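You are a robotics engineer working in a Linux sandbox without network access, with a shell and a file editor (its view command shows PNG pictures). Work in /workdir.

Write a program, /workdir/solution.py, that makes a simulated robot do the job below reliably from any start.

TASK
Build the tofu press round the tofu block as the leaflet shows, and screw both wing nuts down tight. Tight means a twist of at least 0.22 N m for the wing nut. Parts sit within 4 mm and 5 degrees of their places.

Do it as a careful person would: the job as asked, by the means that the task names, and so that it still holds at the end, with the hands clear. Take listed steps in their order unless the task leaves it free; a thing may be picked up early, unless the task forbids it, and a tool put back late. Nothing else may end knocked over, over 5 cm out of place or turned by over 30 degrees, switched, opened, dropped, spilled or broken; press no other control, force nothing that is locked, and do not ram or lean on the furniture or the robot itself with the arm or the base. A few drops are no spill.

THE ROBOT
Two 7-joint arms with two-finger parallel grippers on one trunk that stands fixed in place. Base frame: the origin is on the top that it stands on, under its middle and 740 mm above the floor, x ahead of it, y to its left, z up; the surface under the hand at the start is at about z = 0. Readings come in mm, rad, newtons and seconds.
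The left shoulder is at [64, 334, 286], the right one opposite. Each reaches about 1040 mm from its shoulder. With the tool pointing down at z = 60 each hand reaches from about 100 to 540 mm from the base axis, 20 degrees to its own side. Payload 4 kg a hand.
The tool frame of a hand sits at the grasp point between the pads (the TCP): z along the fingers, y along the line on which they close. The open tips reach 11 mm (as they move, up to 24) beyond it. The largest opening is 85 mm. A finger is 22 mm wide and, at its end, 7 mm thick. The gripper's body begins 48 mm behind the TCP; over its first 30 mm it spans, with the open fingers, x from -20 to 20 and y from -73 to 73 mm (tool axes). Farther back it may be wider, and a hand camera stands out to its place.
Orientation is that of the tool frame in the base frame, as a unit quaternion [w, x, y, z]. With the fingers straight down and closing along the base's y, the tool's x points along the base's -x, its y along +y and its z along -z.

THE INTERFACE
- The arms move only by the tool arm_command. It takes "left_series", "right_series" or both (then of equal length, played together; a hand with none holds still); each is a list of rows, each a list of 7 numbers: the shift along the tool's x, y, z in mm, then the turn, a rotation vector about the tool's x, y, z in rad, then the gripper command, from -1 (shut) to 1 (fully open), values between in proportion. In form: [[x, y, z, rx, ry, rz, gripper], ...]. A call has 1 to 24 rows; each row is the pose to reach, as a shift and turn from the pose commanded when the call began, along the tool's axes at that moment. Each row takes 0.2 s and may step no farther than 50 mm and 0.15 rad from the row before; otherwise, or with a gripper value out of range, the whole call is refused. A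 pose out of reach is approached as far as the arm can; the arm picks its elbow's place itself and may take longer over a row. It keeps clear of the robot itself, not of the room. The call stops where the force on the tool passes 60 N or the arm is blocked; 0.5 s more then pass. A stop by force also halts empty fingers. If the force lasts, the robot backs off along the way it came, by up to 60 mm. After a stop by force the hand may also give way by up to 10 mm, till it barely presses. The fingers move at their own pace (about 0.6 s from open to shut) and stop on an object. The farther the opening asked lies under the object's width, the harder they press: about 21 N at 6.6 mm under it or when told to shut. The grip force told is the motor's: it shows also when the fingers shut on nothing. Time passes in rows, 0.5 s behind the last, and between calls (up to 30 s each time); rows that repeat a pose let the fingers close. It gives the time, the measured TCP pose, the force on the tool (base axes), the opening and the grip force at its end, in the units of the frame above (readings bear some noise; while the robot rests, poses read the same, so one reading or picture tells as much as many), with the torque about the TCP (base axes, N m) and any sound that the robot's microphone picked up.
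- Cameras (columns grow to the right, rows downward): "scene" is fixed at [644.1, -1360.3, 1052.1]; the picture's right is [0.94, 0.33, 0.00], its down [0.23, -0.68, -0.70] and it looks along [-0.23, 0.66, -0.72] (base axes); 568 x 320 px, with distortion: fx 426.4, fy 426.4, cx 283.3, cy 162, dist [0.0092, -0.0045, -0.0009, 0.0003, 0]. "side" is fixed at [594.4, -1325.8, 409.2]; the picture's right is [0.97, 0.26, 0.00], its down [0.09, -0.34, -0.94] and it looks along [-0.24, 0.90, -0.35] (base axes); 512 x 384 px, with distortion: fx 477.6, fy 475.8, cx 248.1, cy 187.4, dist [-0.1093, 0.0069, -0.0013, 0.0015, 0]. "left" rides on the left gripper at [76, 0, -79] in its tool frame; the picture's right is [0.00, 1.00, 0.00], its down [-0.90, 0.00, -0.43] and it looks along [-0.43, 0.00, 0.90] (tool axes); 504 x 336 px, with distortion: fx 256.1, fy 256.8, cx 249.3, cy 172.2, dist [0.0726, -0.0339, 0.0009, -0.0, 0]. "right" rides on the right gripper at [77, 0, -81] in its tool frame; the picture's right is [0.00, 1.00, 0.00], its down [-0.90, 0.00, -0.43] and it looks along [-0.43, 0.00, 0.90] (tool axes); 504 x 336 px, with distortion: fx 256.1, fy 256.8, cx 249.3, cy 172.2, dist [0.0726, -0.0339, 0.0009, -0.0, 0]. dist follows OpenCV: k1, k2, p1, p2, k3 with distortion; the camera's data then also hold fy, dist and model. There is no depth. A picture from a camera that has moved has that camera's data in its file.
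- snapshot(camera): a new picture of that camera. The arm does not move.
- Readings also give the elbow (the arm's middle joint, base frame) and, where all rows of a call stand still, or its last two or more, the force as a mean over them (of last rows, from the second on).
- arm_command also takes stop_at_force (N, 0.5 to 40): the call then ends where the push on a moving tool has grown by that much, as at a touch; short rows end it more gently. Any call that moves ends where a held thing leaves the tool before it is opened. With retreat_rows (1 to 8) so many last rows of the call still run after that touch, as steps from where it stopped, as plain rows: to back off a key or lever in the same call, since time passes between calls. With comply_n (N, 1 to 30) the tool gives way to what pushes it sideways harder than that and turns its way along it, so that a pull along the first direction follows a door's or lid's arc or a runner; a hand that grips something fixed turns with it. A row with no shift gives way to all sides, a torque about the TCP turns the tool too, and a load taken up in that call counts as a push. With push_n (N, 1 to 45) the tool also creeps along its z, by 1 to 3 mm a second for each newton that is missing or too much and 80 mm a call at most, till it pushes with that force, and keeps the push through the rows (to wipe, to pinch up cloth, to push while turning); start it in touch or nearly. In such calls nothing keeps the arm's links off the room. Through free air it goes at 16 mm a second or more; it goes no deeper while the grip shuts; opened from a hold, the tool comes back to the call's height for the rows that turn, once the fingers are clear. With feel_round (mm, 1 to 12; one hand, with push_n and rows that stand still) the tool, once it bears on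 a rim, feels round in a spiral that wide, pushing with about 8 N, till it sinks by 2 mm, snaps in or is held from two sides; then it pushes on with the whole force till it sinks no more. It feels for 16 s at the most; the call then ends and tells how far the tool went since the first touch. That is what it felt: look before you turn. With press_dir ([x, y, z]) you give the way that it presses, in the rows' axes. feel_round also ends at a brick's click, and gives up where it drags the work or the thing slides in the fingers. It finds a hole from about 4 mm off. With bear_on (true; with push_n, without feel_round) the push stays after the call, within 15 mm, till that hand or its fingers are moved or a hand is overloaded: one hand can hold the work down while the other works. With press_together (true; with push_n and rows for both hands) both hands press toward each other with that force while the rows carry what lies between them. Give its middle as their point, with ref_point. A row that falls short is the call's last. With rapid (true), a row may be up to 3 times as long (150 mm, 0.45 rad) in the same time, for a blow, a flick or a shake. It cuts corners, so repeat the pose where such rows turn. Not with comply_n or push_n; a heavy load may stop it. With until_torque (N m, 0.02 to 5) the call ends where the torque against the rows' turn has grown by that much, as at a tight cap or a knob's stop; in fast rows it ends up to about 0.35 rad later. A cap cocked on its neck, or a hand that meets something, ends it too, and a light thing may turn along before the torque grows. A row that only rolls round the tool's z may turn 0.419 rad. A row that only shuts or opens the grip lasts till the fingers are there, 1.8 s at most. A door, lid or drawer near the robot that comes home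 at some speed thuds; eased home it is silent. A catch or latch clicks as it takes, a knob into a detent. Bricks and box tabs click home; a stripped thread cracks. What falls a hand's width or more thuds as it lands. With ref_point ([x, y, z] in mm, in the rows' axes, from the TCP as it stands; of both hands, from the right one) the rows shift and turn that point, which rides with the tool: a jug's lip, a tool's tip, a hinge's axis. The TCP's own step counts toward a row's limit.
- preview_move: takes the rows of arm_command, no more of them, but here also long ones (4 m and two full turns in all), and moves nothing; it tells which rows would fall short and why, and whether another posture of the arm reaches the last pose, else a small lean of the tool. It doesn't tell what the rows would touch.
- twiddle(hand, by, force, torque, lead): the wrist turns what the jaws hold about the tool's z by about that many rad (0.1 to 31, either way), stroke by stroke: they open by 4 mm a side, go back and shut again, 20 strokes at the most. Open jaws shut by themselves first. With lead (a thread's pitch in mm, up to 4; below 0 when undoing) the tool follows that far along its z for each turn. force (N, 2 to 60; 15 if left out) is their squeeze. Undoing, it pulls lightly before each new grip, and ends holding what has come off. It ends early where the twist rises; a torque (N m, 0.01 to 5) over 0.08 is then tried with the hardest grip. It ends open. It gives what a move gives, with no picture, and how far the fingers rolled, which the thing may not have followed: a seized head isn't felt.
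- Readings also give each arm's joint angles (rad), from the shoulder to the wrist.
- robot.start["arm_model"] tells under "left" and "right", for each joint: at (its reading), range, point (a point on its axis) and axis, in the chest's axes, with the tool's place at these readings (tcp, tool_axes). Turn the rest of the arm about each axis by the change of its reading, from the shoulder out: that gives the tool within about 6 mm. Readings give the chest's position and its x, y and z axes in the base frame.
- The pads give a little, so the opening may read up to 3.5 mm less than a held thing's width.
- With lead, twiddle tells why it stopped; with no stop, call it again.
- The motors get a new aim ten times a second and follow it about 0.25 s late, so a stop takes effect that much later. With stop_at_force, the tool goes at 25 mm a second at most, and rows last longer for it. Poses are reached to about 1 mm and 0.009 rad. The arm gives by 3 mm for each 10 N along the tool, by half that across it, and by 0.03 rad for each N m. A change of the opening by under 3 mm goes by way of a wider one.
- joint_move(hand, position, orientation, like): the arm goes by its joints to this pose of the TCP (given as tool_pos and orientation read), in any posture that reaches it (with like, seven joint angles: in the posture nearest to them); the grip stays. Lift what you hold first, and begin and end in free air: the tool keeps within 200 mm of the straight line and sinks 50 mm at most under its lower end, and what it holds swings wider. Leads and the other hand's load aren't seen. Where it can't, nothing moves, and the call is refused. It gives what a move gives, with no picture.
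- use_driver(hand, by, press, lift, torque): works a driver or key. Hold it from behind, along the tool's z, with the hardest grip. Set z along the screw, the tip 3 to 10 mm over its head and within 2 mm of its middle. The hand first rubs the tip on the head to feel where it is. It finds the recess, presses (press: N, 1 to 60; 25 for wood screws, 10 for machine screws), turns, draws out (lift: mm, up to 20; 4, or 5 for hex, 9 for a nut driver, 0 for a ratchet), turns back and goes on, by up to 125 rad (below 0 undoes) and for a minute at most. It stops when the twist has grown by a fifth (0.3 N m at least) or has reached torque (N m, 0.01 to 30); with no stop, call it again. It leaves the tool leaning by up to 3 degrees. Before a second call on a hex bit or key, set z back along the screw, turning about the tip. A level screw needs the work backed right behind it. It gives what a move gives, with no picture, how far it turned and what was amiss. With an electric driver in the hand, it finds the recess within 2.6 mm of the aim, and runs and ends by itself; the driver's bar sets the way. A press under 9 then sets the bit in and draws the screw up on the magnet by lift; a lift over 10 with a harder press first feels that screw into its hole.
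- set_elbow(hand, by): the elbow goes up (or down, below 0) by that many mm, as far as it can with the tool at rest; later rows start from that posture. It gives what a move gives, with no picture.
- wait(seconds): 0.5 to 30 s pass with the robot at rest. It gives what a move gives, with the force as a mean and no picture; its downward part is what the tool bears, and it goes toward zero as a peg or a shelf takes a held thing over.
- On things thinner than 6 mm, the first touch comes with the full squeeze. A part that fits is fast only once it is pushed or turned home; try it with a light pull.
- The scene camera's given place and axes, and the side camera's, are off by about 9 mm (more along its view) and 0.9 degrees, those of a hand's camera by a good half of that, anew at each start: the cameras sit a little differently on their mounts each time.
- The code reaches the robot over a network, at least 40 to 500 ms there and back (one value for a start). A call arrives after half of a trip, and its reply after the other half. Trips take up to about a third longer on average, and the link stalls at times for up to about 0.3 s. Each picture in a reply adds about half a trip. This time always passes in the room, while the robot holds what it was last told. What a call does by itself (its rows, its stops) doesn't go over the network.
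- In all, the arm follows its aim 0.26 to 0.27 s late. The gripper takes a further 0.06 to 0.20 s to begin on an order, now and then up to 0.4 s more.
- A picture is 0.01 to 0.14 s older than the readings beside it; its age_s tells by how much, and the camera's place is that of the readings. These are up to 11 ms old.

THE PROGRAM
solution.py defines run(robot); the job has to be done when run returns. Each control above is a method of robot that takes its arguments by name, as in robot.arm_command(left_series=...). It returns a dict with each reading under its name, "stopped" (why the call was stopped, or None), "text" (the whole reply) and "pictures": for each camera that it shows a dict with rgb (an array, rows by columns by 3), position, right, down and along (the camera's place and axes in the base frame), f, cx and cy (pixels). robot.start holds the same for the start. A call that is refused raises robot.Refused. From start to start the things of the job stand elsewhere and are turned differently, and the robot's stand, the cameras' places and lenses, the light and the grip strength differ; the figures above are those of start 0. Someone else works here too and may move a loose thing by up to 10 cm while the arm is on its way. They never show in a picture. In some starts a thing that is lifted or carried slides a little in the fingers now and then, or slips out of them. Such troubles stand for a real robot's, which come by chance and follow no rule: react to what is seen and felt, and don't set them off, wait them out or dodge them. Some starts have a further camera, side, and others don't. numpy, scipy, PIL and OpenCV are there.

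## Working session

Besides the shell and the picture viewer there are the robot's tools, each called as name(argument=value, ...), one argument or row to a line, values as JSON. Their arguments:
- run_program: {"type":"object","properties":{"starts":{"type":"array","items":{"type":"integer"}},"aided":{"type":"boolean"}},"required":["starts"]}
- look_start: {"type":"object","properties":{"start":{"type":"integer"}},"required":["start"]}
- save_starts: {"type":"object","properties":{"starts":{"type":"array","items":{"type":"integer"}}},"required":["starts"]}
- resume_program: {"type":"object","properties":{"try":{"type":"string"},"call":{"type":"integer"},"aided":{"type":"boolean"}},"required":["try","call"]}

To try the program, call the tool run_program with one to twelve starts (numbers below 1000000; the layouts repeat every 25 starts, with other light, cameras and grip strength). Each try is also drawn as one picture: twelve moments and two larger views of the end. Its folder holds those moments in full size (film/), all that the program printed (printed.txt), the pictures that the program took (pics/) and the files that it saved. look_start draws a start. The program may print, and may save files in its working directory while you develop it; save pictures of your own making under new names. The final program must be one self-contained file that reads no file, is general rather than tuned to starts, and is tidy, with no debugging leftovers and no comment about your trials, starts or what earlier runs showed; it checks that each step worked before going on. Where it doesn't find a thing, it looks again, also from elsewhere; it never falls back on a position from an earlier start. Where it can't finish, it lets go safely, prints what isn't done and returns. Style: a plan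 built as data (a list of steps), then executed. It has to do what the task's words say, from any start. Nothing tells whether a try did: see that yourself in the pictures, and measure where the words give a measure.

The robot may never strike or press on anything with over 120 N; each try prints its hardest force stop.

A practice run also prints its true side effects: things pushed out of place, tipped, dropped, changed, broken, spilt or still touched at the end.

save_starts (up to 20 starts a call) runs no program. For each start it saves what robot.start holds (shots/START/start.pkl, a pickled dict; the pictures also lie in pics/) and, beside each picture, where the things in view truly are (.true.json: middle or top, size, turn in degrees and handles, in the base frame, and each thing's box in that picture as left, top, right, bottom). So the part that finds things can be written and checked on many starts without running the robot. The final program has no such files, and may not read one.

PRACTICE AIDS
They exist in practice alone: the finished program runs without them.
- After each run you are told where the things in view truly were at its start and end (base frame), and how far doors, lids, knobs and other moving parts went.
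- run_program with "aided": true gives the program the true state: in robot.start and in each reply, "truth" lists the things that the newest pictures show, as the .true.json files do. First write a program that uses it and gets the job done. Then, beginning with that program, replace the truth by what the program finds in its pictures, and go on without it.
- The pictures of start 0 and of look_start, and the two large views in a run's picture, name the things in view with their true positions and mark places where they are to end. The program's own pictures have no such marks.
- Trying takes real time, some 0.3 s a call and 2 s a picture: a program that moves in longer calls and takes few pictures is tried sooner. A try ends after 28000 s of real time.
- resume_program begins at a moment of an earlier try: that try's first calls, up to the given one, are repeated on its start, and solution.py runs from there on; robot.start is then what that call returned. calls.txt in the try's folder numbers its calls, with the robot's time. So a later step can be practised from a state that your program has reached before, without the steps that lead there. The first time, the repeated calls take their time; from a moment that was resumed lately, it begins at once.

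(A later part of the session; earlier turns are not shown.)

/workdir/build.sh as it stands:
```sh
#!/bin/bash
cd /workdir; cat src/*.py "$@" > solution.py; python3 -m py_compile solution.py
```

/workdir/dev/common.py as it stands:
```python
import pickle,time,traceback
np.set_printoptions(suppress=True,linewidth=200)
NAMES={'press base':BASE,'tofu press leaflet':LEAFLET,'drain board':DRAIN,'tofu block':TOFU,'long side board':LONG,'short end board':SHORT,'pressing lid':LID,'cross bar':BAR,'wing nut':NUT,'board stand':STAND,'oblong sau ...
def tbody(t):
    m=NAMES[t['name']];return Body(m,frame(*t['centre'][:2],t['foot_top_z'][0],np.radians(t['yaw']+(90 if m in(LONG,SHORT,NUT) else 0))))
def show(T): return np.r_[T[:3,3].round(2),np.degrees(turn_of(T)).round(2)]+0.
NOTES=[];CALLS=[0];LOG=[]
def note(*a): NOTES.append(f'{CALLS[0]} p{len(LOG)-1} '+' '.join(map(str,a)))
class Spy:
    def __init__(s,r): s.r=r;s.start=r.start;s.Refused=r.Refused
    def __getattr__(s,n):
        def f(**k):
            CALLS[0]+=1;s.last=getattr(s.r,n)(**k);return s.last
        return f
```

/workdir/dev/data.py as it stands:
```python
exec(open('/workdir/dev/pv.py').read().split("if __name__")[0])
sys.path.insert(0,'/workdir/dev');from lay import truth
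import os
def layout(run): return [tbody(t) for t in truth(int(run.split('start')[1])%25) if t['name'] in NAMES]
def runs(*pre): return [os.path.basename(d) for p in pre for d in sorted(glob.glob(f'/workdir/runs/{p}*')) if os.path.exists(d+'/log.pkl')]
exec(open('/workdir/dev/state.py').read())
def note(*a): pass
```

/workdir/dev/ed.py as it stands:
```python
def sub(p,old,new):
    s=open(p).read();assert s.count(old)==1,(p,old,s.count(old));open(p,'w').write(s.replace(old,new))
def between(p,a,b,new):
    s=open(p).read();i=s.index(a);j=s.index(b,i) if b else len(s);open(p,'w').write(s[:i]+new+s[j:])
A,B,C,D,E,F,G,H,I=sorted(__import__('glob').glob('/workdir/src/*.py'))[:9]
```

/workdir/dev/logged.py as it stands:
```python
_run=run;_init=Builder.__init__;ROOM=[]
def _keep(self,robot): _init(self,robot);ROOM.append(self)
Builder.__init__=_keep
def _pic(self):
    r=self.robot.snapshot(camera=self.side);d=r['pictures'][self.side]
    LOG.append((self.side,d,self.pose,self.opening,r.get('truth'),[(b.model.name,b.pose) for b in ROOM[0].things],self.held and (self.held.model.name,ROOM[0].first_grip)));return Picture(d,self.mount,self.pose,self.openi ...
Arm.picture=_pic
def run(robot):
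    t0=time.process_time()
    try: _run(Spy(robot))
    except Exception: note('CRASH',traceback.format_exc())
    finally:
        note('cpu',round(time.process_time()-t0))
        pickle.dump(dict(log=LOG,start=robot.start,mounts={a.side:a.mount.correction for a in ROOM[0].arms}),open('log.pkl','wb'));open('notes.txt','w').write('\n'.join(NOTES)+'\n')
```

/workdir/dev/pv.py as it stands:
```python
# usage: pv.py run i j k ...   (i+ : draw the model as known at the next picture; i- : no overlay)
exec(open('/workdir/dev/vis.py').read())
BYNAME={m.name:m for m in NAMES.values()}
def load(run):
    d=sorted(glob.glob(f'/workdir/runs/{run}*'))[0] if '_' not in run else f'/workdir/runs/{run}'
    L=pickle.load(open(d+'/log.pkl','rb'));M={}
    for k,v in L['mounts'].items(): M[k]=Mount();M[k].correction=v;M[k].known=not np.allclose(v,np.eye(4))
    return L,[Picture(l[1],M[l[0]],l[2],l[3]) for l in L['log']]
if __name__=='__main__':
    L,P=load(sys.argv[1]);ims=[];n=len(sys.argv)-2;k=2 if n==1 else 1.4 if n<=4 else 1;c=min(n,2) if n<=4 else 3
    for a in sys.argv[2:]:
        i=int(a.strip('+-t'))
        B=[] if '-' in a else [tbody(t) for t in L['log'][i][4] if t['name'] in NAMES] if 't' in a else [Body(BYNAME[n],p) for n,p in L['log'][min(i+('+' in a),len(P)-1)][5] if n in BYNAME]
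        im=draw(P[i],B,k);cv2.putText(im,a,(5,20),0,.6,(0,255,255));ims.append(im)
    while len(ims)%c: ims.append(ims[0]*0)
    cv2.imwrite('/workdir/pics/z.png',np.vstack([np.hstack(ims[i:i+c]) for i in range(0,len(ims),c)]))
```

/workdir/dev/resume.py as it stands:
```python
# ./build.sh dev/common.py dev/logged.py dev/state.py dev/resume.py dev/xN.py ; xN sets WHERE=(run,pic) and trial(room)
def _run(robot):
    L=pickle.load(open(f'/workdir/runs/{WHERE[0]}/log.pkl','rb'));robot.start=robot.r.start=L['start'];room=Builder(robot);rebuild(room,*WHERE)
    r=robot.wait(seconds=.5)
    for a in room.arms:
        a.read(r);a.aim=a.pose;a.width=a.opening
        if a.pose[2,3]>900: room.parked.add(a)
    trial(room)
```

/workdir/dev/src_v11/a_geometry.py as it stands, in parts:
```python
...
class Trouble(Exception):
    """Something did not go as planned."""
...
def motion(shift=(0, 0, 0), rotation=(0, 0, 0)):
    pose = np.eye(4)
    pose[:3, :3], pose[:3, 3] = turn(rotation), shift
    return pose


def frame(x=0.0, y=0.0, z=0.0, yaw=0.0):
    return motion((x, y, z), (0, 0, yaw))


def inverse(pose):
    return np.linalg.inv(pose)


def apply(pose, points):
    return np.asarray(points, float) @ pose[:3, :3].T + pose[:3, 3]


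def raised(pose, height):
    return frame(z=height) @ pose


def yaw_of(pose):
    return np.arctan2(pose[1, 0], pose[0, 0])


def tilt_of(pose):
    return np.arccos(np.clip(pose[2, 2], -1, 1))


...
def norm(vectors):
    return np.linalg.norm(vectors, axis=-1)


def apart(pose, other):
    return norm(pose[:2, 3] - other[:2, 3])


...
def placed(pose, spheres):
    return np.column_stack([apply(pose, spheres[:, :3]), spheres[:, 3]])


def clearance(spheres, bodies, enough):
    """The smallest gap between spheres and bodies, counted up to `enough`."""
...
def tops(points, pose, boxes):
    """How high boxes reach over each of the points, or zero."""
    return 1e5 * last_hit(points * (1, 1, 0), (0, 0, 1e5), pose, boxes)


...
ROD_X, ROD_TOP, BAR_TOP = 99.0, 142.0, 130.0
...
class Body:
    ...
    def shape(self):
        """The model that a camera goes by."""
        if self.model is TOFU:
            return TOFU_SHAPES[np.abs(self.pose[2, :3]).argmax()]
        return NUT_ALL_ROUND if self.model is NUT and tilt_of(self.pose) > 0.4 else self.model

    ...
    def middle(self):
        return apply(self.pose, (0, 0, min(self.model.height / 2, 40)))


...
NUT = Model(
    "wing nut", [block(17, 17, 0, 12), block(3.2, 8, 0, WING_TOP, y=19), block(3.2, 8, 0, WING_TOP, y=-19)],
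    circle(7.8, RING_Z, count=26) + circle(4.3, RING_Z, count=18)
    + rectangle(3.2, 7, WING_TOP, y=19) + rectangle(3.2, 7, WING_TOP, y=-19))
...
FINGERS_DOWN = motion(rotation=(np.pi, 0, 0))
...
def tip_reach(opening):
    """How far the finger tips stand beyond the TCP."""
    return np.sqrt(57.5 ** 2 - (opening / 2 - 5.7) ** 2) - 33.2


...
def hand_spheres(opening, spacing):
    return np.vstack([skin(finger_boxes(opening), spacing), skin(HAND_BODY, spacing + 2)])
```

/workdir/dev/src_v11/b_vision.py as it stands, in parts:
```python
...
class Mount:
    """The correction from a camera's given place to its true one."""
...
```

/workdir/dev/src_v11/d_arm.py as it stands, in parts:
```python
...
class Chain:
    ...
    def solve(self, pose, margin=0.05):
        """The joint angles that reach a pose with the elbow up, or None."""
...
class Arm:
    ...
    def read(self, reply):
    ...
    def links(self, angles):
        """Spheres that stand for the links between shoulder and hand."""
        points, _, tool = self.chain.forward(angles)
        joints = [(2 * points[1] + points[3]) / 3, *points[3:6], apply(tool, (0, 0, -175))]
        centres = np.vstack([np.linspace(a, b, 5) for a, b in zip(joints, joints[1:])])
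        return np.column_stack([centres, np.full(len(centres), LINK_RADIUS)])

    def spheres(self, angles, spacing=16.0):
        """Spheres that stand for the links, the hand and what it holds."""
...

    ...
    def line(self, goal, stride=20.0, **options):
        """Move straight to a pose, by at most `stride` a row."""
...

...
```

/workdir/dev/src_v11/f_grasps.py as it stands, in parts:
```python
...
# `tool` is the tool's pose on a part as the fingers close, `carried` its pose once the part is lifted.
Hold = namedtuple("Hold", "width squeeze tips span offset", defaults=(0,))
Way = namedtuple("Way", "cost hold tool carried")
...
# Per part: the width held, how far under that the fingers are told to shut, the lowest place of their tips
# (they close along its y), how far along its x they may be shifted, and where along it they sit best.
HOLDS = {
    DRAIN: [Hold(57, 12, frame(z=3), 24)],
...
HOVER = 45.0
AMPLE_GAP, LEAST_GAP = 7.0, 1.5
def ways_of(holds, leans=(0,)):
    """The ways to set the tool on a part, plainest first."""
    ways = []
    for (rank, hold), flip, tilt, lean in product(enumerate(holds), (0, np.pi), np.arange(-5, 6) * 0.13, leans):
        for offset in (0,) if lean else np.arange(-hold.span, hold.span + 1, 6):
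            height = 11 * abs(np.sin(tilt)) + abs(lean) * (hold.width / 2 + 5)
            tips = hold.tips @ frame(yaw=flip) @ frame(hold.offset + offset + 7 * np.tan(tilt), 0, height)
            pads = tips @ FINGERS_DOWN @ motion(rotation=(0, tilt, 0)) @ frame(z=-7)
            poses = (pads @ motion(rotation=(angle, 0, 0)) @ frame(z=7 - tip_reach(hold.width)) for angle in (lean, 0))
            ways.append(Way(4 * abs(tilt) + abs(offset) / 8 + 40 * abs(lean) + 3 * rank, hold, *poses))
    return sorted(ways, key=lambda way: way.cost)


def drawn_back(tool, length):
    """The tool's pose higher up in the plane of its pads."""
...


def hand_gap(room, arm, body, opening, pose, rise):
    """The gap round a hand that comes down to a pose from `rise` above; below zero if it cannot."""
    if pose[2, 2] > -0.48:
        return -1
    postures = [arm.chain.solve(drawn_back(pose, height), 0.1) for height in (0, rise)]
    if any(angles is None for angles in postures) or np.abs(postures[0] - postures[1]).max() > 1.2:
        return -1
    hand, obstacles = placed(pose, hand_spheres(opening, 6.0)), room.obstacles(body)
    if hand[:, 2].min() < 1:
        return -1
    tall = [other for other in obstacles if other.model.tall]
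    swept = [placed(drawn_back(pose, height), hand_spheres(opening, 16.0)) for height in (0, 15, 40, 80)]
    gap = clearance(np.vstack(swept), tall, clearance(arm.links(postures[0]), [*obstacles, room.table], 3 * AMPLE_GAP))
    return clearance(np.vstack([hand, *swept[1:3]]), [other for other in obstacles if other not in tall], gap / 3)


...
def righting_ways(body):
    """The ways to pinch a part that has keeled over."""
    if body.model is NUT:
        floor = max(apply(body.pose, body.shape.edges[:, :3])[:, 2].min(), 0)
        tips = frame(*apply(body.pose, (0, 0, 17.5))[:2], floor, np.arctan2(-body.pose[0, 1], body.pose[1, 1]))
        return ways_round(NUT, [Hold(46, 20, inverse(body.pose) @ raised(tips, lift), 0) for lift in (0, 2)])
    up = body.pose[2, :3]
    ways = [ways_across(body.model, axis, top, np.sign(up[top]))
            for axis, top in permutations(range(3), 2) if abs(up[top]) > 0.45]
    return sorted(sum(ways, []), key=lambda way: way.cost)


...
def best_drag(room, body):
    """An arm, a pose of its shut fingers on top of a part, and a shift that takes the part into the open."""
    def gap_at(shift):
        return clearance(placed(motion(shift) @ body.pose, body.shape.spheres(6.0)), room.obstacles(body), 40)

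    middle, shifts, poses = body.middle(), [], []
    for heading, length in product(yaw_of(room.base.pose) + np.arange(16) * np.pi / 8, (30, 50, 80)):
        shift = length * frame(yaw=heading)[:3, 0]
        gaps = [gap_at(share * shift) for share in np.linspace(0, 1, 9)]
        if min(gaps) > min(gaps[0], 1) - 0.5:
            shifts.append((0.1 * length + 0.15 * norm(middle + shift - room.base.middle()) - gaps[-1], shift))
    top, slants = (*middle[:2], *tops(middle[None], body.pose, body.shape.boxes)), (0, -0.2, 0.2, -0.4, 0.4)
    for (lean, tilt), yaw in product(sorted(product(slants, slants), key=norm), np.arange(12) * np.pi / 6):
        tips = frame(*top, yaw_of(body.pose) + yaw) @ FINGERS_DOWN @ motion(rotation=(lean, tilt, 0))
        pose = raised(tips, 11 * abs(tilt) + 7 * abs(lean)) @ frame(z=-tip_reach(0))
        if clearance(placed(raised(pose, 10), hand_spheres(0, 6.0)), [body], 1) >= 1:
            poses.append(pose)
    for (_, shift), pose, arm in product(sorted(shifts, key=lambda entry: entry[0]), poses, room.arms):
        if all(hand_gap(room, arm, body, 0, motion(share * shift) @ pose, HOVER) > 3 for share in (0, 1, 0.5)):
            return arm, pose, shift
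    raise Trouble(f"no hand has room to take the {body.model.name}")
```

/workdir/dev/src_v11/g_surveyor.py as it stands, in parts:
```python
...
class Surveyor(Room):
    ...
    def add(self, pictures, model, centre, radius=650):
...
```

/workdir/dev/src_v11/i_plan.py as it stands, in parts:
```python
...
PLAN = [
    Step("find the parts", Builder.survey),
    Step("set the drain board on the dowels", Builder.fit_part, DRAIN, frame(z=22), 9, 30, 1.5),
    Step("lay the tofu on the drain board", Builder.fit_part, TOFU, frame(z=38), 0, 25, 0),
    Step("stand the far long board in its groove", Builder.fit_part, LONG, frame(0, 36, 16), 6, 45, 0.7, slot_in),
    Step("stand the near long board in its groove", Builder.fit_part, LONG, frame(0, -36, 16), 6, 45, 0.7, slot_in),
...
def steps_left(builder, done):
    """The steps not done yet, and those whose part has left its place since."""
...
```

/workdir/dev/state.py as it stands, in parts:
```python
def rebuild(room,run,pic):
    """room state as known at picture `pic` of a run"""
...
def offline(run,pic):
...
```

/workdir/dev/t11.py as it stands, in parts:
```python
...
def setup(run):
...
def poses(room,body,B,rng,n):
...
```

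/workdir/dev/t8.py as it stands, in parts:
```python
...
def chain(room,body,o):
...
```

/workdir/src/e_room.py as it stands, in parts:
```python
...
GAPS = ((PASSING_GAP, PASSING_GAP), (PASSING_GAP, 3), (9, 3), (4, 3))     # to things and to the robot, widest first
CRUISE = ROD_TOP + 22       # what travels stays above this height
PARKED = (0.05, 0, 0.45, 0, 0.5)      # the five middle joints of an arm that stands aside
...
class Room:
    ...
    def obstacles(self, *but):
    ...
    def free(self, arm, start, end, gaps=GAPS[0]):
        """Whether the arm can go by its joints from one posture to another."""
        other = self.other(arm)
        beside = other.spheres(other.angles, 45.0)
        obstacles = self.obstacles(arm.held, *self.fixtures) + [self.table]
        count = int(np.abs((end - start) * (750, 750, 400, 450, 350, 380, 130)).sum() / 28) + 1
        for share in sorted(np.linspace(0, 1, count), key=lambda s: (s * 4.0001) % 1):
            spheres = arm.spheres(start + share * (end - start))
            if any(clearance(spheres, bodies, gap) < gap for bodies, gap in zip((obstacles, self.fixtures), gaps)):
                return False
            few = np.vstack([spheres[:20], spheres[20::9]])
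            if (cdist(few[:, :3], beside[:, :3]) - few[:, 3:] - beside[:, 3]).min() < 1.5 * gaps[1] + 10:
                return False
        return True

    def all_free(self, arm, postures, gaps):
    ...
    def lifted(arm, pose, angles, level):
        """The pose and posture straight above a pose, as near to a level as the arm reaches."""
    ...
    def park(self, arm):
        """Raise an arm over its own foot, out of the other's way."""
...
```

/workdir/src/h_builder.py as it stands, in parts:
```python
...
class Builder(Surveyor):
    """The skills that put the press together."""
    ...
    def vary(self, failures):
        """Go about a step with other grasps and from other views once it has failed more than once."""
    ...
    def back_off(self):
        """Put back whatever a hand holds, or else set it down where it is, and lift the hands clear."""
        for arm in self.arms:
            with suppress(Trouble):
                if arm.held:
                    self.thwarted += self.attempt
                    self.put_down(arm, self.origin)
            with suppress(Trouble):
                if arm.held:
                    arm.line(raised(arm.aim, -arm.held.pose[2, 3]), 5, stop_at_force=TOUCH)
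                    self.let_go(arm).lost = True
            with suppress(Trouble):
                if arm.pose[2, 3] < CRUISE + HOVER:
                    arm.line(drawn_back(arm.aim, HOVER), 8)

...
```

```bash
cd /workdir && python - <<'E'
exec(open('dev/ed.py').read())
sub(F,'''"width squeeze tips span offset", defaults=(0,))''','''"width squeeze tips span offset heel", defaults=(0, 0))''')
sub(F,'''# (they close along its y), how far along its x they may be shifted, and where along it they sit best.
''','''# (they close along its y), how far along its x they may be shifted, where along it they sit best, and how far
# tilted pads are moved on to bring their lower corner to the part.
''')
sub(F,'''            tips = hold.tips @ frame(yaw=flip) @ frame(hold.offset + offset + 7 * np.tan(tilt), 0, height)
''','''            ahead = hold.offset + offset + 7 * np.tan(tilt) + hold.heel * np.sign(tilt)
            tips = hold.tips @ frame(yaw=flip) @ frame(ahead, 0, height)
''')
sub(F,'''raised(tips, lift), 0) for lift in (0, 2)])''','''raised(tips, lift), 0, heel=3) for lift in (0, 2)])''')
between(F,'''    top, slants = (*middle[:2]''','''    for (_, shift), pose, arm''','''    points = apply(body.pose, (body.shape.boxes[:, :3] + body.shape.boxes[:, 3:]) / 2)
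    points = np.vstack([middle, points[1:]]) if body.model is NUT else middle[None]
    points[:, 2], slants = tops(points, body.pose, body.shape.boxes), np.arange(-4, 5) * 0.2
    for point, (lean, tilt), yaw in product(points, sorted(product(slants, slants), key=norm), range(12)):
        tips = frame(*point, yaw_of(body.pose) + yaw * np.pi / 6) @ FINGERS_DOWN @ motion(rotation=(lean, tilt, 0))
        pose = raised(tips, 11 * abs(tips[2, 0]) + 7 * abs(tips[2, 1])) @ frame(z=-tip_reach(0))
        if clearance(placed(raised(pose, 10), hand_spheres(0, 6.0)), [body], 1) >= 1:
            poses.append(pose)
''')
E
./build.sh dev/common.py dev/logged.py; export OMP_NUM_THREADS=1; time timeout 560 python dev/t11.py 4 12
```

```text
612 [-102.  -40.]  wing  tilt 0 z 33: STUCK 6s drag right [-74.  31.   0.]
610 [-94.  27.]  wing  tilt 0 z 33: STUCK 8s drag right [-80.   0.   0.]
612 [-94. -58.]  wing  tilt 109 z 30: STUCK 5s drag left [ 57. -57.  -0.]
610 [-110.  -28.]  wing  tilt 109 z 30: STUCK 4s drag left [-80.   0.   0.]
610 [-104.  -60.]  wing  tilt 0 z 33: l w46 37>37 rest0 c2.7; 0s
610 [91. 43.]  wing  tilt 109 z 30: STUCK 4s drag right [-31.  74.   0.]
613 [-105.  -61.]  wing  tilt 0 z 33: r w18 15>15 rest0 c6.0; 0s
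613 [-79.  61.]  wing  tilt 109 z 30: STUCK 4s drag right [-80.   0.  -0.]
613 [-32. -60.]  wing  tilt 0 z 33: STUCK 10s drag right [ 57. -57.   0.]
613 [-109.   24.]  wing  tilt 109 z 30: l w46 37>60 rest11 c13.0; r w46 7>7 rest0 c0.6; 1s
617 [-110.  -33.]  wing  tilt 0 z 33: l w18 30>30 rest0 c10.2; 1s
617 [107. -18.]  wing  tilt 109 z 30: STUCK 4s drag right [ 57. -57.   0.]
617 [93. 39.]  wing  tilt 0 z 33: r w3 15>15 rest0 c16.3; 1s
617 [ 96. -55.]  wing  tilt 109 z 30: STUCK 3s drag right [-57. -57.   0.]
612 [-92. -44.]  wing  tilt 0 z 33: STUCK 6s drag left [-74.  31.   0.]
620 [ 98. -20.]  wing  tilt 0 z 32: STUCK 6s drag right [50. -0. -0.]
612 [-88.  47.]  wing  tilt 109 z 30: STUCK 6s drag right [-74. -31.  -0.]
621 [86. 60.]  wing  tilt 0 z 33: r w46 15>15 rest0 c1.1; 0s
621 [-114.   26.]  wing  tilt 109 z 30: r w46 37>60 rest11 c10.9; r w46 22>22 rest0 c1.6; 1s
621 [112.  43.]  wing  tilt 0 z 33: r w3 7>7 rest0 c12.6; 1s
621 [100. -55.]  wing  tilt 109 z 30: l w46 15>54 rest40 c3.7; l w46 15>15 rest0 c1.2; 3s
620 [-100.   26.]  wing  tilt 109 z 30: STUCK 4s drag right [-57.  57.  -0.]
620 [-18. -60.]  wing  tilt 0 z 32: r w3 23>22 rest0 c23.8; r w46 7>7 rest0 c1.3; 7s
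620 [ 98. -22.]  wing  tilt 109 z 30: r w46 37>60 rest11 c12.4; r w46 7>7 rest0 c0.7; 2s
623 [-103.   47.]  wing  tilt 0 z 33: r w18 15>15 rest0 c6.1; 0s
622 [-2. 58.]  wing  tilt 0 z 33: STUCK 10s drag right [31. 74.  0.]
623 [103. -61.]  wing  tilt 109 z 30: STUCK 4s drag left [-31. -74.   0.]
623 [107. -54.]  wing  tilt 0 z 33: l w46 30>30 rest0 c2.5; 0s
622 [-104.   35.]  wing  tilt 109 z 30: STUCK 7s drag right [-57. -57.  -0.]
622 [ 97. -60.]  wing  tilt 0 z 33: r w46 37>37 rest0 c4.4; 0s
623 [93. 41.]  wing  tilt 109 z 30: STUCK 5s drag right [-0. 80. -0.]
622 [-109.   61.]  wing  tilt 109 z 30: STUCK 5s drag right [31. 74.  0.]
real	2m11.661s
user	4m16.066s
sys	0m0.579s
```

```bash
cd /workdir && python - <<'E'
exec(open('dev/ed.py').read())
between(F,'def best_drag(',None,'''def fingers_on(room, body, point):
    """The arms and poses, most upright first, in which the shut fingers have room to bear on a point of a part."""
    top, slants = (*point[:2], *tops(point[None], body.pose, body.shape.boxes)), np.arange(-4, 5) * 0.2
    for (lean, tilt), yaw in product(sorted(product(slants, slants), key=norm), np.arange(12) * np.pi / 6):
        tips = frame(*top, yaw_of(body.pose) + yaw) @ FINGERS_DOWN @ motion(rotation=(lean, tilt, 0))
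        pose = raised(tips, np.abs(tips[2, :2]) @ (11, 7)) @ frame(z=-tip_reach(0))
        if clearance(placed(raised(pose, 10), hand_spheres(0, 6.0)), [body], 1) >= 1:
            yield from ((arm, pose) for arm in room.arms if hand_gap(room, arm, body, 0, pose, HOVER) > 3)


def best_drag(room, body):
    """An arm, a pose of its shut fingers on top of a part, and a shift that takes the part into the open."""
    def gap_at(shift):
        return clearance(placed(motion(shift) @ body.pose, body.shape.spheres(6.0)), room.obstacles(body), 40)

    middle, shifts = body.middle(), []
    for heading, length in product(yaw_of(room.base.pose) + np.arange(16) * np.pi / 8, (30, 50, 80)):
        shift = length * frame(yaw=heading)[:3, 0]
        gaps = [gap_at(share * shift) for share in np.linspace(0, 1, 9)]
        if min(gaps) > min(gaps[0], 1) - 0.5:
            shifts.append((0.1 * length + 0.15 * norm(middle + shift - room.base.middle()) - gaps[-1], shift))
    for point in (middle, *apply(body.pose, (body.model.boxes[1:, :3] + body.model.boxes[1:, 3:]) / 2)):
        for (_, shift), (arm, pose) in product(sorted(shifts, key=lambda entry: entry[0]), fingers_on(room, body, point)):
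            if all(hand_gap(room, arm, body, 0, motion(share * shift) @ pose, HOVER) > 3 for share in (1, 0.5, 0.2)):
                return arm, pose, shift
    raise Trouble(f"no hand has room to take the {body.model.name}")


''')
E
./build.sh dev/common.py dev/logged.py
cat > /tmp/c.py <<'E'
exec(open('/workdir/dev/t11.py').read().split("if __name__")[0])
room,body,B=setup('034_start622')
import json
for yaw in np.radians([30,40,50,130,140]):
    body.pose=B@frame(-91.5,-36.7,22,yaw);t0=time.time();print(np.degrees(yaw).round(),clearance(placed(raised(body.pose,2),NUT.spheres(6.)),room.obstacles(body),9),chain(room,body,''))
    try: a,p,s=best_drag(room,body);print(a.side,180-np.degrees(tilt_of(p)),show(inverse(body.pose)@p@frame(z=tip_reach(0))),(s@B[:3,:3]).round(),time.time()-t0)
    except Trouble as t: print(t,time.time()-t0)
E
OMP_NUM_THREADS=1 python /tmp/c.py
```

```text
30.0 -1.449463971322288  wing  tilt 0 z 33: STUCK 9s
right 47.247310166907795 [  0.    -0.    18.95 121.4   70.09  42.62] [-57.  57.   0.] 16.263562202453613
40.0 -1.813751056558516  wing  tilt 0 z 33: STUCK 9s
right 45.836623610465836 [ -0.    -0.    17.02 119.11  68.77  29.08] [ -0. -30.  -0.] 14.155117511749268
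50.0 -1.8141882753727856  wing  tilt 0 z 33: STUCK 9s
right 47.247310166907795 [ -0.    -0.    18.95 131.32  35.19  28.86] [-74.  31.   0.] 15.64056944847107
130.0 -1.813751056558516  wing  tilt 0 z 33: r w3 7>7 rest0 c12.6; 1s
no hand has room to take the wing nut 12.118359088897705
140.0 -1.8141882753727856  wing  tilt 0 z 33: l w3 15>15 rest0 c13.1; 1s
no hand has room to take the wing nut 11.718435764312744
```

save_starts(
  starts=[947],
)

```text
shots/947: start.pkl, pics/000_scene.true.json, pics/000_right.true.json, pics/000_left.true.json, pics/000_side.true.json
```

```bash
cd /workdir && cat > dev/x9.py <<'E'
# resume 044_start947 with the state of the same layout from 034_start622
def _run(robot):
    robot.start=robot.r.start=pickle.load(open('/workdir/shots/947/start.pkl','rb'));room=Builder(robot)
    n=len(pickle.load(open('/workdir/runs/034_start622/log.pkl','rb'))['log']);rebuild(room,'034_start622',n-1);r=robot.wait(seconds=.5)
    for a in room.arms:
        a.mount=Mount();a.read(r);a.aim=a.pose;a.width=a.opening
        if a.pose[2,3]>900: room.parked.add(a)
    B=room.base.pose;body=min((b for b in room.things if b.model is NUT),key=lambda b:apart(b.pose,B@frame(-ROD_X,0,130)))
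    room.base.load.remove(body);body.lost=True;body.pose=frame(*LAST)
    done={s.title:None for s in PLAN[:11]};failures=Counter()
    while (left:=steps_left(room,done)) and failures[left[0].title]<6:
        step=left[0];note(step.title);room.vary(failures[step.title])
        try: done[step.title]=step.skill(room,step)
        except Trouble as t:
            note('TROUBLE',t);print(t);failures[step.title]+=1;room.back_off()
LAST=(312,-123,30)
E
./build.sh dev/common.py dev/logged.py dev/state.py dev/x9.py; grep -o '"name": "board stand"[^}]*' shots/947/pics/000_scene.true.json | head -2; python - <<'E'
import json
for t in json.load(open('/workdir/shots/947/pics/000_scene.true.json')):
    if isinstance(t,dict) and t['name'] in('board stand','press base'): print(t['name'],t['centre'],t['yaw'])
E
grep "found" runs/034_start622/notes.txt | head -3 | cut -c1-100
```

```text
"name": "board stand", "centre": [528.0, -375.0, 8.0], "size": [184.0, 184.0, 16.0], "yaw": -48.0, "tilt": 0, "foot_top_z": [0.0, 16.0], "box": [304, 174, 367, 223]
13 p3  found press base [ 404.75 -161.76    0.      0.      0.    134.93] [(0.77, 0.91)]
13 p3  found board stand [ 529.34 -376.2     0.      0.      0.    -47.62] [(0.77, 0.58), (0.77, 0.4
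13 p3  found leaflet [625.44  24.04   0.     0.     0.   -45.17] [(0.93, 0.97), (0.86, 0.97), (0.74,
```

resume_program(
  try="044_start947",
  call=637,
)

```text
start 947: the program ran to its end; ended at 2172 s after 749 calls; force stops 0; side effects: none; picture: runs/047_start947/film.png
truly, at the start (base frame, mm): drain board middle [248.0, 68.0, 8.0], turned 31.0 degrees; tofu block middle [709.0, -486.0, 22.0], turned 70.0 degrees; long side board middle [545.0, -359.0, 43.0], turned 42.0 degrees; long side board middle [581.0, -327.0, 43.0], turned 42.0 degrees; short end board middle [474.0, -424.0, 40.0], turned 42.0 degrees; short end board middle [510.0, -391.0, 40.0], turned 42.0 degrees; pressing lid middle [168.0, -194.0, 20.0], turned 154.0 degrees; cross bar middle [210.0, -116.0, 8.0], turned -47.0 degrees; wing nut middle [377.0, -301.0, 11.0], turned 92.0 degrees; wing nut middle [346.0, -410.0, 11.0], turned -153.0 degrees; board stand middle [528.0, -375.0, 8.0], turned -48.0 degrees; press base middle [403.0, -163.0, 71.0], turned -45.0 degrees; tofu press leaflet middle [621.0, 22.0, 133.0], turned -45.0 degrees; oblong saucer middle [709.0, -486.0, 5.0], turned 73.0 degrees
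truly, at the end (base frame, mm): drain board middle [403.0, -163.0, 30.0], turned -45.0 degrees; tofu block middle [403.0, -163.0, 56.0], turned 135.0 degrees; long side board middle [377.0, -188.0, 53.0], turned 45.0 degrees; long side board middle [428.0, -137.0, 53.0], turned 45.0 degrees; short end board middle [360.0, -119.0, 56.0], turned -45.0 degrees; short end board middle [445.0, -206.0, 56.0], turned 135.0 degrees; pressing lid middle [402.0, -162.0, 94.0], turned 135.0 degrees; cross bar middle [402.0, -162.0, 122.0], turned -45.0 degrees; wing nut middle [472.0, -233.0, 140.0], turned 17.0 degrees; wing nut middle [312.0, -123.0, 33.0], turned -96.0 degrees; press base middle [403.0, -163.0, 71.0], turned -45.0 degrees; tofu press leaflet middle [621.0, 22.0, 133.0], turned -45.0 degrees; board stand middle [528.0, -375.0, 8.0], turned -48.0 degrees
the right camera cannot get a view of [ 372. -108.   20.]
the right camera cannot get a view of [ 372. -108.   20.]
the right camera cannot get a view of [ 372. -108.   20.]
the right camera cannot get a view of [ 372. -108.   20.]
the right camera cannot get a view of [ 372. -108.   20.]
the right camera cannot get a view of [ 372. -108.   20.]
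```

```bash
cd /workdir && cat runs/047_start947/notes.txt | head; tail -112 runs/047_start947/calls.txt | head -8; ls runs | tail -3
```

```text
1 p-1 put the second wing nut on its rod
125 p-1 TROUBLE the right camera cannot get a view of [ 372. -108.   20.]
126 p-1 put the second wing nut on its rod
250 p-1 TROUBLE the right camera cannot get a view of [ 372. -108.   20.]
251 p-1 put the second wing nut on its rod
375 p-1 TROUBLE the right camera cannot get a view of [ 372. -108.   20.]
376 p-1 put the second wing nut on its rod
498 p-1 TROUBLE the right camera cannot get a view of [ 372. -108.   20.]
499 p-1 put the second wing nut on its rod
623 p-1 TROUBLE the right camera cannot get a view of [ 372. -108.   20.]
527 1378.0 s joint_move
528 1378.2 s snapshot
529 1390.3 s joint_move
530 1390.4 s snapshot
531 1412.5 s joint_move
532 1412.6 s snapshot
533 1418.6 s joint_move
534 1418.7 s snapshot
045_start1021
045_start1022
047_start947
```

```bash
cd /workdir && tail -3 runs/047_start947/calls.txt; wc -l runs/047_start947/calls.txt; cat runs/047_start947/notes.txt | tail -3; ls runs/047_start947 runs/047_start947/pics | tail -12; python - <<'E'
import pickle
s=pickle.load(open('/workdir/shots/947/start.pkl','rb'))
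print({k:v for k,v in s.items() if k not in('pictures','text','arm_model','truth')})
E
```

```text
636 2052.2 s arm_command
637 2052.3 s snapshot
638 2053.6 s wait
638 runs/047_start947/calls.txt
624 p-1 put the second wing nut on its rod
748 p-1 TROUBLE the right camera cannot get a view of [ 372. -108.   20.]
749 p-1 cpu 58
calls.txt
film
film.png
log.pkl
notes.txt
pics
printed.txt
solution.py

runs/047_start947/pics:
701_right.json
701_right.png
{'stopped': None, 'clock': 0.0, 'left_tool_pos': [373.6, -44.1, 252.2], 'left_orientation': [0.0, 0.0, 1.0, 0.0], 'left_contact_force': [0.2, 0.4, 0.2], 'left_moment': [0.01, 0.0, -0.02], 'left_opening': 85.4, 'left_grasp_force': 0.0, 'left_joint angles': [0.744, 0.48, -0.199, 1.419, 0.096, 1.251, 2.189], 'left_elbow': [205.9, 203.0, 657.6], 'right_tool_pos': [462.7, -478.7, 244.2], 'right_orientation': [0.0, 0.0, 1.0, 0.0], 'right_contact_force': [-0.5, -0.2, -0.3], 'right_moment': [0.01, 0.0, 0.0], 'right_opening': 85.4, 'right_grasp_force': 0.0, 'right_joint angles': [0.223, 0.417, 0.833, 1.669, -0.326, 1.203, -2.456], 'right_elbow': [233.8, -296.2, 668.5], 'chest position': [-0.1, 0.1, 285.7], 'chest axes': [[1.0, 0.0002, 0.0], [-0.0002, 1.0, 0.0], [0.0, 0.0, 1.0]]}
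```

View /workdir/runs/047_start947/film.png

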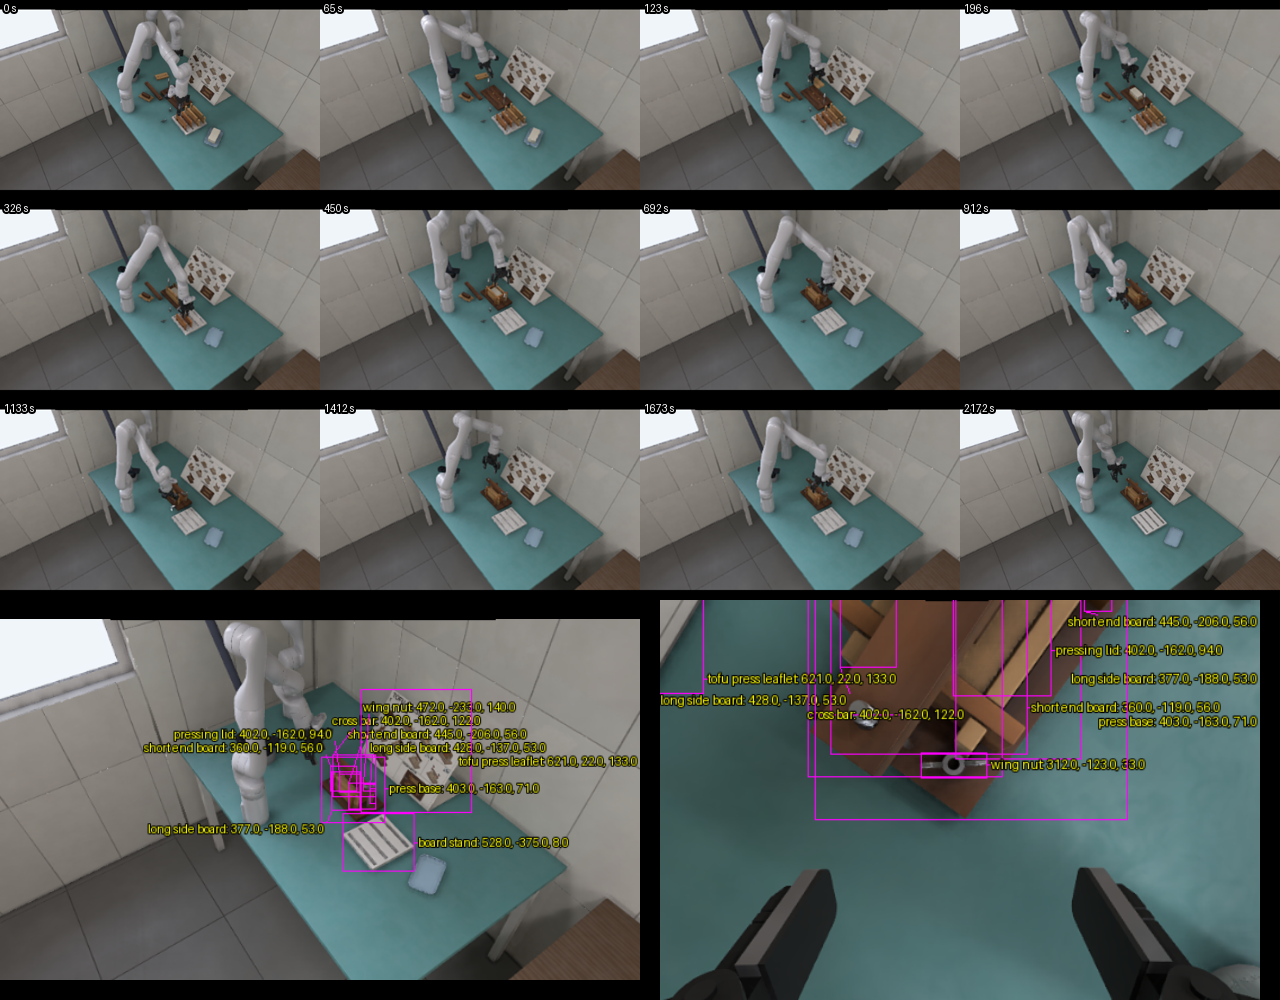

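```bash
cd /workdir && sed -i 's/a.width=a.opening/a.width=min(85,a.opening)/' dev/x9.py dev/resume.py && ./build.sh dev/common.py dev/logged.py dev/state.py dev/x9.py
```

```text
(no output)
```

resume_program(
  try="044_start947",
  call=637,
)

```text
start 947: the program ran to its end; ended at 2391 s after 40 calls; force stops 0; side effects: none; picture: runs/048_start947/film.png
truly, at the start (base frame, mm): drain board middle [248.0, 68.0, 8.0], turned 31.0 degrees; tofu block middle [709.0, -486.0, 22.0], turned 70.0 degrees; long side board middle [545.0, -359.0, 43.0], turned 42.0 degrees; long side board middle [581.0, -327.0, 43.0], turned 42.0 degrees; short end board middle [474.0, -424.0, 40.0], turned 42.0 degrees; short end board middle [510.0, -391.0, 40.0], turned 42.0 degrees; pressing lid middle [168.0, -194.0, 20.0], turned 154.0 degrees; cross bar middle [210.0, -116.0, 8.0], turned -47.0 degrees; wing nut middle [377.0, -301.0, 11.0], turned 92.0 degrees; wing nut middle [346.0, -410.0, 11.0], turned -153.0 degrees; board stand middle [528.0, -375.0, 8.0], turned -48.0 degrees; press base middle [403.0, -163.0, 71.0], turned -45.0 degrees; tofu press leaflet middle [621.0, 22.0, 133.0], turned -45.0 degrees; oblong saucer middle [709.0, -486.0, 5.0], turned 73.0 degrees
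truly, at the end (base frame, mm): long side board middle [377.0, -188.0, 53.0], turned 45.0 degrees; long side board middle [428.0, -137.0, 53.0], turned 45.0 degrees; short end board middle [360.0, -119.0, 56.0], turned -45.0 degrees; short end board middle [445.0, -206.0, 56.0], turned 135.0 degrees; pressing lid middle [402.0, -162.0, 94.0], turned 135.0 degrees; cross bar middle [402.0, -162.0, 122.0], turned -45.0 degrees; wing nut middle [472.0, -233.0, 140.0], turned 17.0 degrees; wing nut middle [291.0, -83.0, 16.0], turned -29.0 degrees; press base middle [403.0, -163.0, 71.0], turned -45.0 degrees
the wing nut had to be drawn into the open first
the right arm has no free way to stand aside
the right arm has no free way to stand aside
the right arm has no free way to stand aside
the right arm has no free way to stand aside
the right arm has no free way to stand aside
```

```bash
cd /workdir && cut -c1-170 runs/048_start947/notes.txt | head -24; cat > /tmp/c.py <<'E'
exec(open('/workdir/dev/data.py').read())
import shutil
run='048_start947'
t=open(f'/workdir/runs/{run}/notes.txt').read()
if ' wall ' not in t: open(f'/workdir/runs/{run}/notes.txt','a').write(''.join(l for l in open('/workdir/runs/034_start622/notes.txt') if ' wall ' in l))
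n=len(pickle.load(open(f'/workdir/runs/{run}/log.pkl','rb'))['log'])
room,arm=offline(run,n-1);print(show(arm.pose),arm.angles,gaps(room,arm,arm.angles))
outward = room.homes[arm][:2, 3] - arm.chain.shoulder[:2]
heading = arm.chain.senses[0] * np.arctan2(outward[1], outward[0])
for level in (arm.pose[2,3],420):
    top,first=room.lifted(arm,arm.pose,arm.angles,level);end=np.array([heading,*PARKED,np.clip(first[6],-2,2)])
    for middle in ([], [np.append(first[0], end[1:])], [np.append(end[0], first[1:])]):
        Q=[first,*middle,end];print('   ',room.all_free(arm,Q,GAPS[3]),[[(float(round(s,1)),g) for s in np.linspace(0,1,9) if (g:=gaps(room,arm,a+s*(b-a)))] for a,b in zip(Q,Q[1:])])
E
OMP_NUM_THREADS=1 python /tmp/c.py | cut -c1-300; tail -14 runs/048_start947/calls.txt
```

```text
1 p-1 put the second wing nut on its rod
10 p3  mount right [ 0.29  0.82  7.02 -0.05  0.49  0.23] [ 402.91 -162.27    0.      0.      0.    -45.42] 0.7731538345619428
16 p6   follow press base [ 0.3   0.09 -0.1 ] 0.75
16 p6 NOTE fallen wing nut [ 313.02 -123.03   21.44] 2 1.49 0.91
22 p9 NOTE fallen wing nut [ 313.12 -123.19   21.22] 1 1.35 0.86
25 p10   recognise wing nut False []
25 p10 NOTE drag right [ 299.05 -112.78   55.42  122.3    61.35   25.94] [-29.94984081  74.18225553   0.        ]
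33 p10 TROUBLE the wing nut had to be drawn into the open first
34 p10 put the second wing nut on its rod
35 p10 NOTE hidden press base
35 p10 NOTE hidden press base
35 p10 NOTE hidden press base
35 p10 NOTE hidden press base
35 p10 NOTE hidden board stand
35 p10 TROUBLE the right arm has no free way to stand aside
36 p10 put the second wing nut on its rod
36 p10 NOTE hidden press base
36 p10 NOTE hidden press base
36 p10 NOTE hidden press base
36 p10 NOTE hidden press base
36 p10 NOTE hidden board stand
36 p10 TROUBLE the right arm has no free way to stand aside
37 p10 put the second wing nut on its rod
37 p10 NOTE hidden press base
[ 314.6  -175.5   159.8  -116.23 -116.73  -20.4 ] [ 0.18567684  0.16463603  0.          2.32607966 -0.57076363  0.66684851  1.84531077] {}
    True [[]]
    True [[], []]
    True [[], []]
    True [[]]
    True [[], []]
    True [[], []]
664 2202.9 s arm_command
665 2207.7 s joint_move
666 2212.5 s joint_move
667 2217.3 s arm_command
668 2219.5 s arm_command
669 2222.9 s arm_command
670 2228.0 s arm_command
671 2229.8 s arm_command
672 2231.5 s arm_command
673 2263.3 s arm_command
674 2295.2 s arm_command
675 2327.0 s arm_command
676 2358.8 s arm_command
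677 2390.7 s arm_command
```

```bash
cd /workdir && cat > /tmp/c.py <<'E'
exec(open('/workdir/dev/data.py').read())
run='048_start947'
room,arm=offline(run,10)
P=motion((299.05,-112.78,55.42),np.radians((122.3,61.35,25.94)));arm.opening=0
for s,h in((0,0),(1,0),(1,45),(1,90),(1,135),(1,200)):
    p=drawn_back(motion(s*np.array([-30,74,-10]))@P,h);q=arm.chain.solve(p,-.1);arm.opening=85*(h>0);print(s,h,p[:3,3].round(),p[:3,2].round(2),q is not None and q.round(2),q is not None and gaps(room,arm,q))
E
OMP_NUM_THREADS=1 python /tmp/c.py | cut -c1-300
```

```text
0 0 [ 299. -113.   55.] [ 0.58 -0.43 -0.7 ] [ 1.39  0.79  0.    2.17  0.97  0.89 -1.37] {'wing nut': 0, 'long side board': 5, 'press base': 11, 'cross bar': 8}
1 0 [269. -39.  45.] [ 0.58 -0.43 -0.7 ] [ 1.49  0.87  0.    1.94  0.8   1.01 -1.23] {'trunk': 12}
1 45 [243. -19.  77.] [ 0.58 -0.43 -0.7 ] [ 1.56  0.81  0.    1.87  0.7   1.11 -1.16] {'trunk': -10}
1 90 [217.  -0. 108.] [ 0.58 -0.43 -0.7 ] [ 1.61  0.77  0.    1.8   0.63  1.22 -1.11] {'trunk': -29}
1 135 [191.  19. 139.] [ 0.58 -0.43 -0.7 ] [ 1.66  0.74  0.    1.71  0.58  1.34 -1.06] {'trunk': -48}
1 200 [154.  47. 185.] [ 0.58 -0.43 -0.7 ] [ 1.73  0.72  0.    1.55  0.52  1.52 -1.01] {'trunk': -60}
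```

View /workdir/runs/048_start947/film.png

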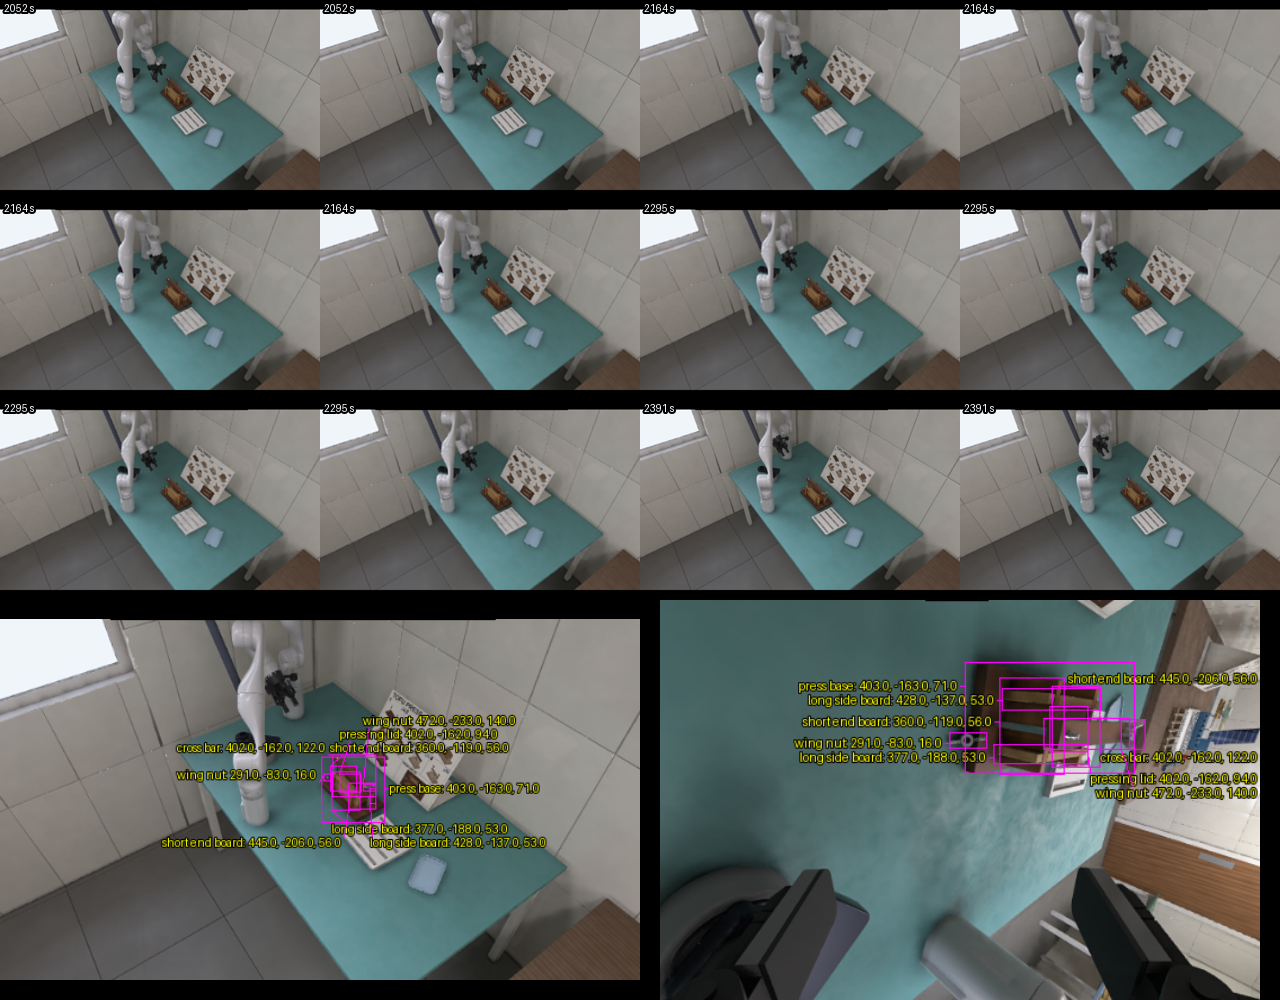

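```bash
cd /workdir && python - <<'E'
exec(open('dev/ed.py').read())
sub(F,'''    gap = clearance(np.vstack(swept), tall, clearance(arm.links(postures[0]), [*obstacles, room.table], 3 * AMPLE_GAP))
''','''    links = np.vstack([arm.links(angles) for angles in postures])
    gap = clearance(np.vstack(swept), tall, clearance(links, [*obstacles, room.table], 3 * AMPLE_GAP))
''')
sub(E,'''        """Whether the arm can go by its joints from one posture to another."""
''','''        """Whether the arm can go by its joints between two postures; it may stay as near the robot as it is now."""
''')
sub(E,'''        count = int(np.abs((end - start) * (750''','''        least = gaps[0], clearance(arm.spheres(arm.angles), self.fixtures, gaps[1] + 2) - 2
        count = int(np.abs((end - start) * (750''')
sub(E,'''zip((obstacles, self.fixtures), gaps)):''','''zip((obstacles, self.fixtures), least)):''')
sub(H,'''            with suppress(Trouble):
                if arm.pose[2, 3] < CRUISE + HOVER:
                    arm.line(drawn_back(arm.aim, HOVER), 8)
''','''            with suppress(Trouble):
                back, tall = drawn_back(arm.aim, HOVER), [body for body in self.obstacles() if body.model.tall]
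                angles = arm.chain.solve(back, 0)
                if arm.pose[2, 3] < CRUISE + HOVER and (angles is None or clearance(arm.spheres(angles), tall, 1) > 0):
                    arm.line(back, 8)
''')
sub(F,'''    for point in (middle, *apply(body.pose, (body.model.boxes[1:, :3] + body.model.boxes[1:, 3:]) / 2)):
        for (_, shift), (arm, pose) in product(sorted(shifts, key=lambda entry: entry[0]), fingers_on(room, body, point)):
''','''    shifts.sort(key=lambda entry: entry[0])
    for point in (middle, *apply(body.pose, (body.model.boxes[1:, :3] + body.model.boxes[1:, 3:]) / 2)):
        for (_, shift), (arm, pose) in product(shifts, fingers_on(room, body, point)):
''')
E
./build.sh dev/common.py dev/logged.py dev/state.py dev/x9.py
cat > /tmp/c.py <<'E'
exec(open('/workdir/dev/data.py').read())
room,arm=offline('048_start947',10);body=min((b for b in room.things if b.model is NUT),key=lambda b:b.pose[2,3])
t0=time.time();a,p,s=best_drag(room,body);print(a.side,show(p),s,time.time()-t0)
body.lost=True
P=motion((299.05,-112.78,55.42),np.radians((122.3,61.35,25.94)));arm.opening=85
arm.pose=arm.aim=drawn_back(motion(np.array([-30,74,-10]))@P,45);arm.angles=arm.chain.solve(arm.pose)
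arm.line=lambda*a,**k:1;S=[];room.swing=lambda a,e:S.append(e);room.park(arm);print(np.round(S,2))
E
OMP_NUM_THREADS=1 python /tmp/c.py
```

```text
right [ 298.63 -110.97   57.42  131.74   26.73   39.72] [-11.23119031  27.81834582   0.        ] 8.62667989730835
[[-0.35  0.05  0.    0.45  0.    0.5  -1.1 ]]
```

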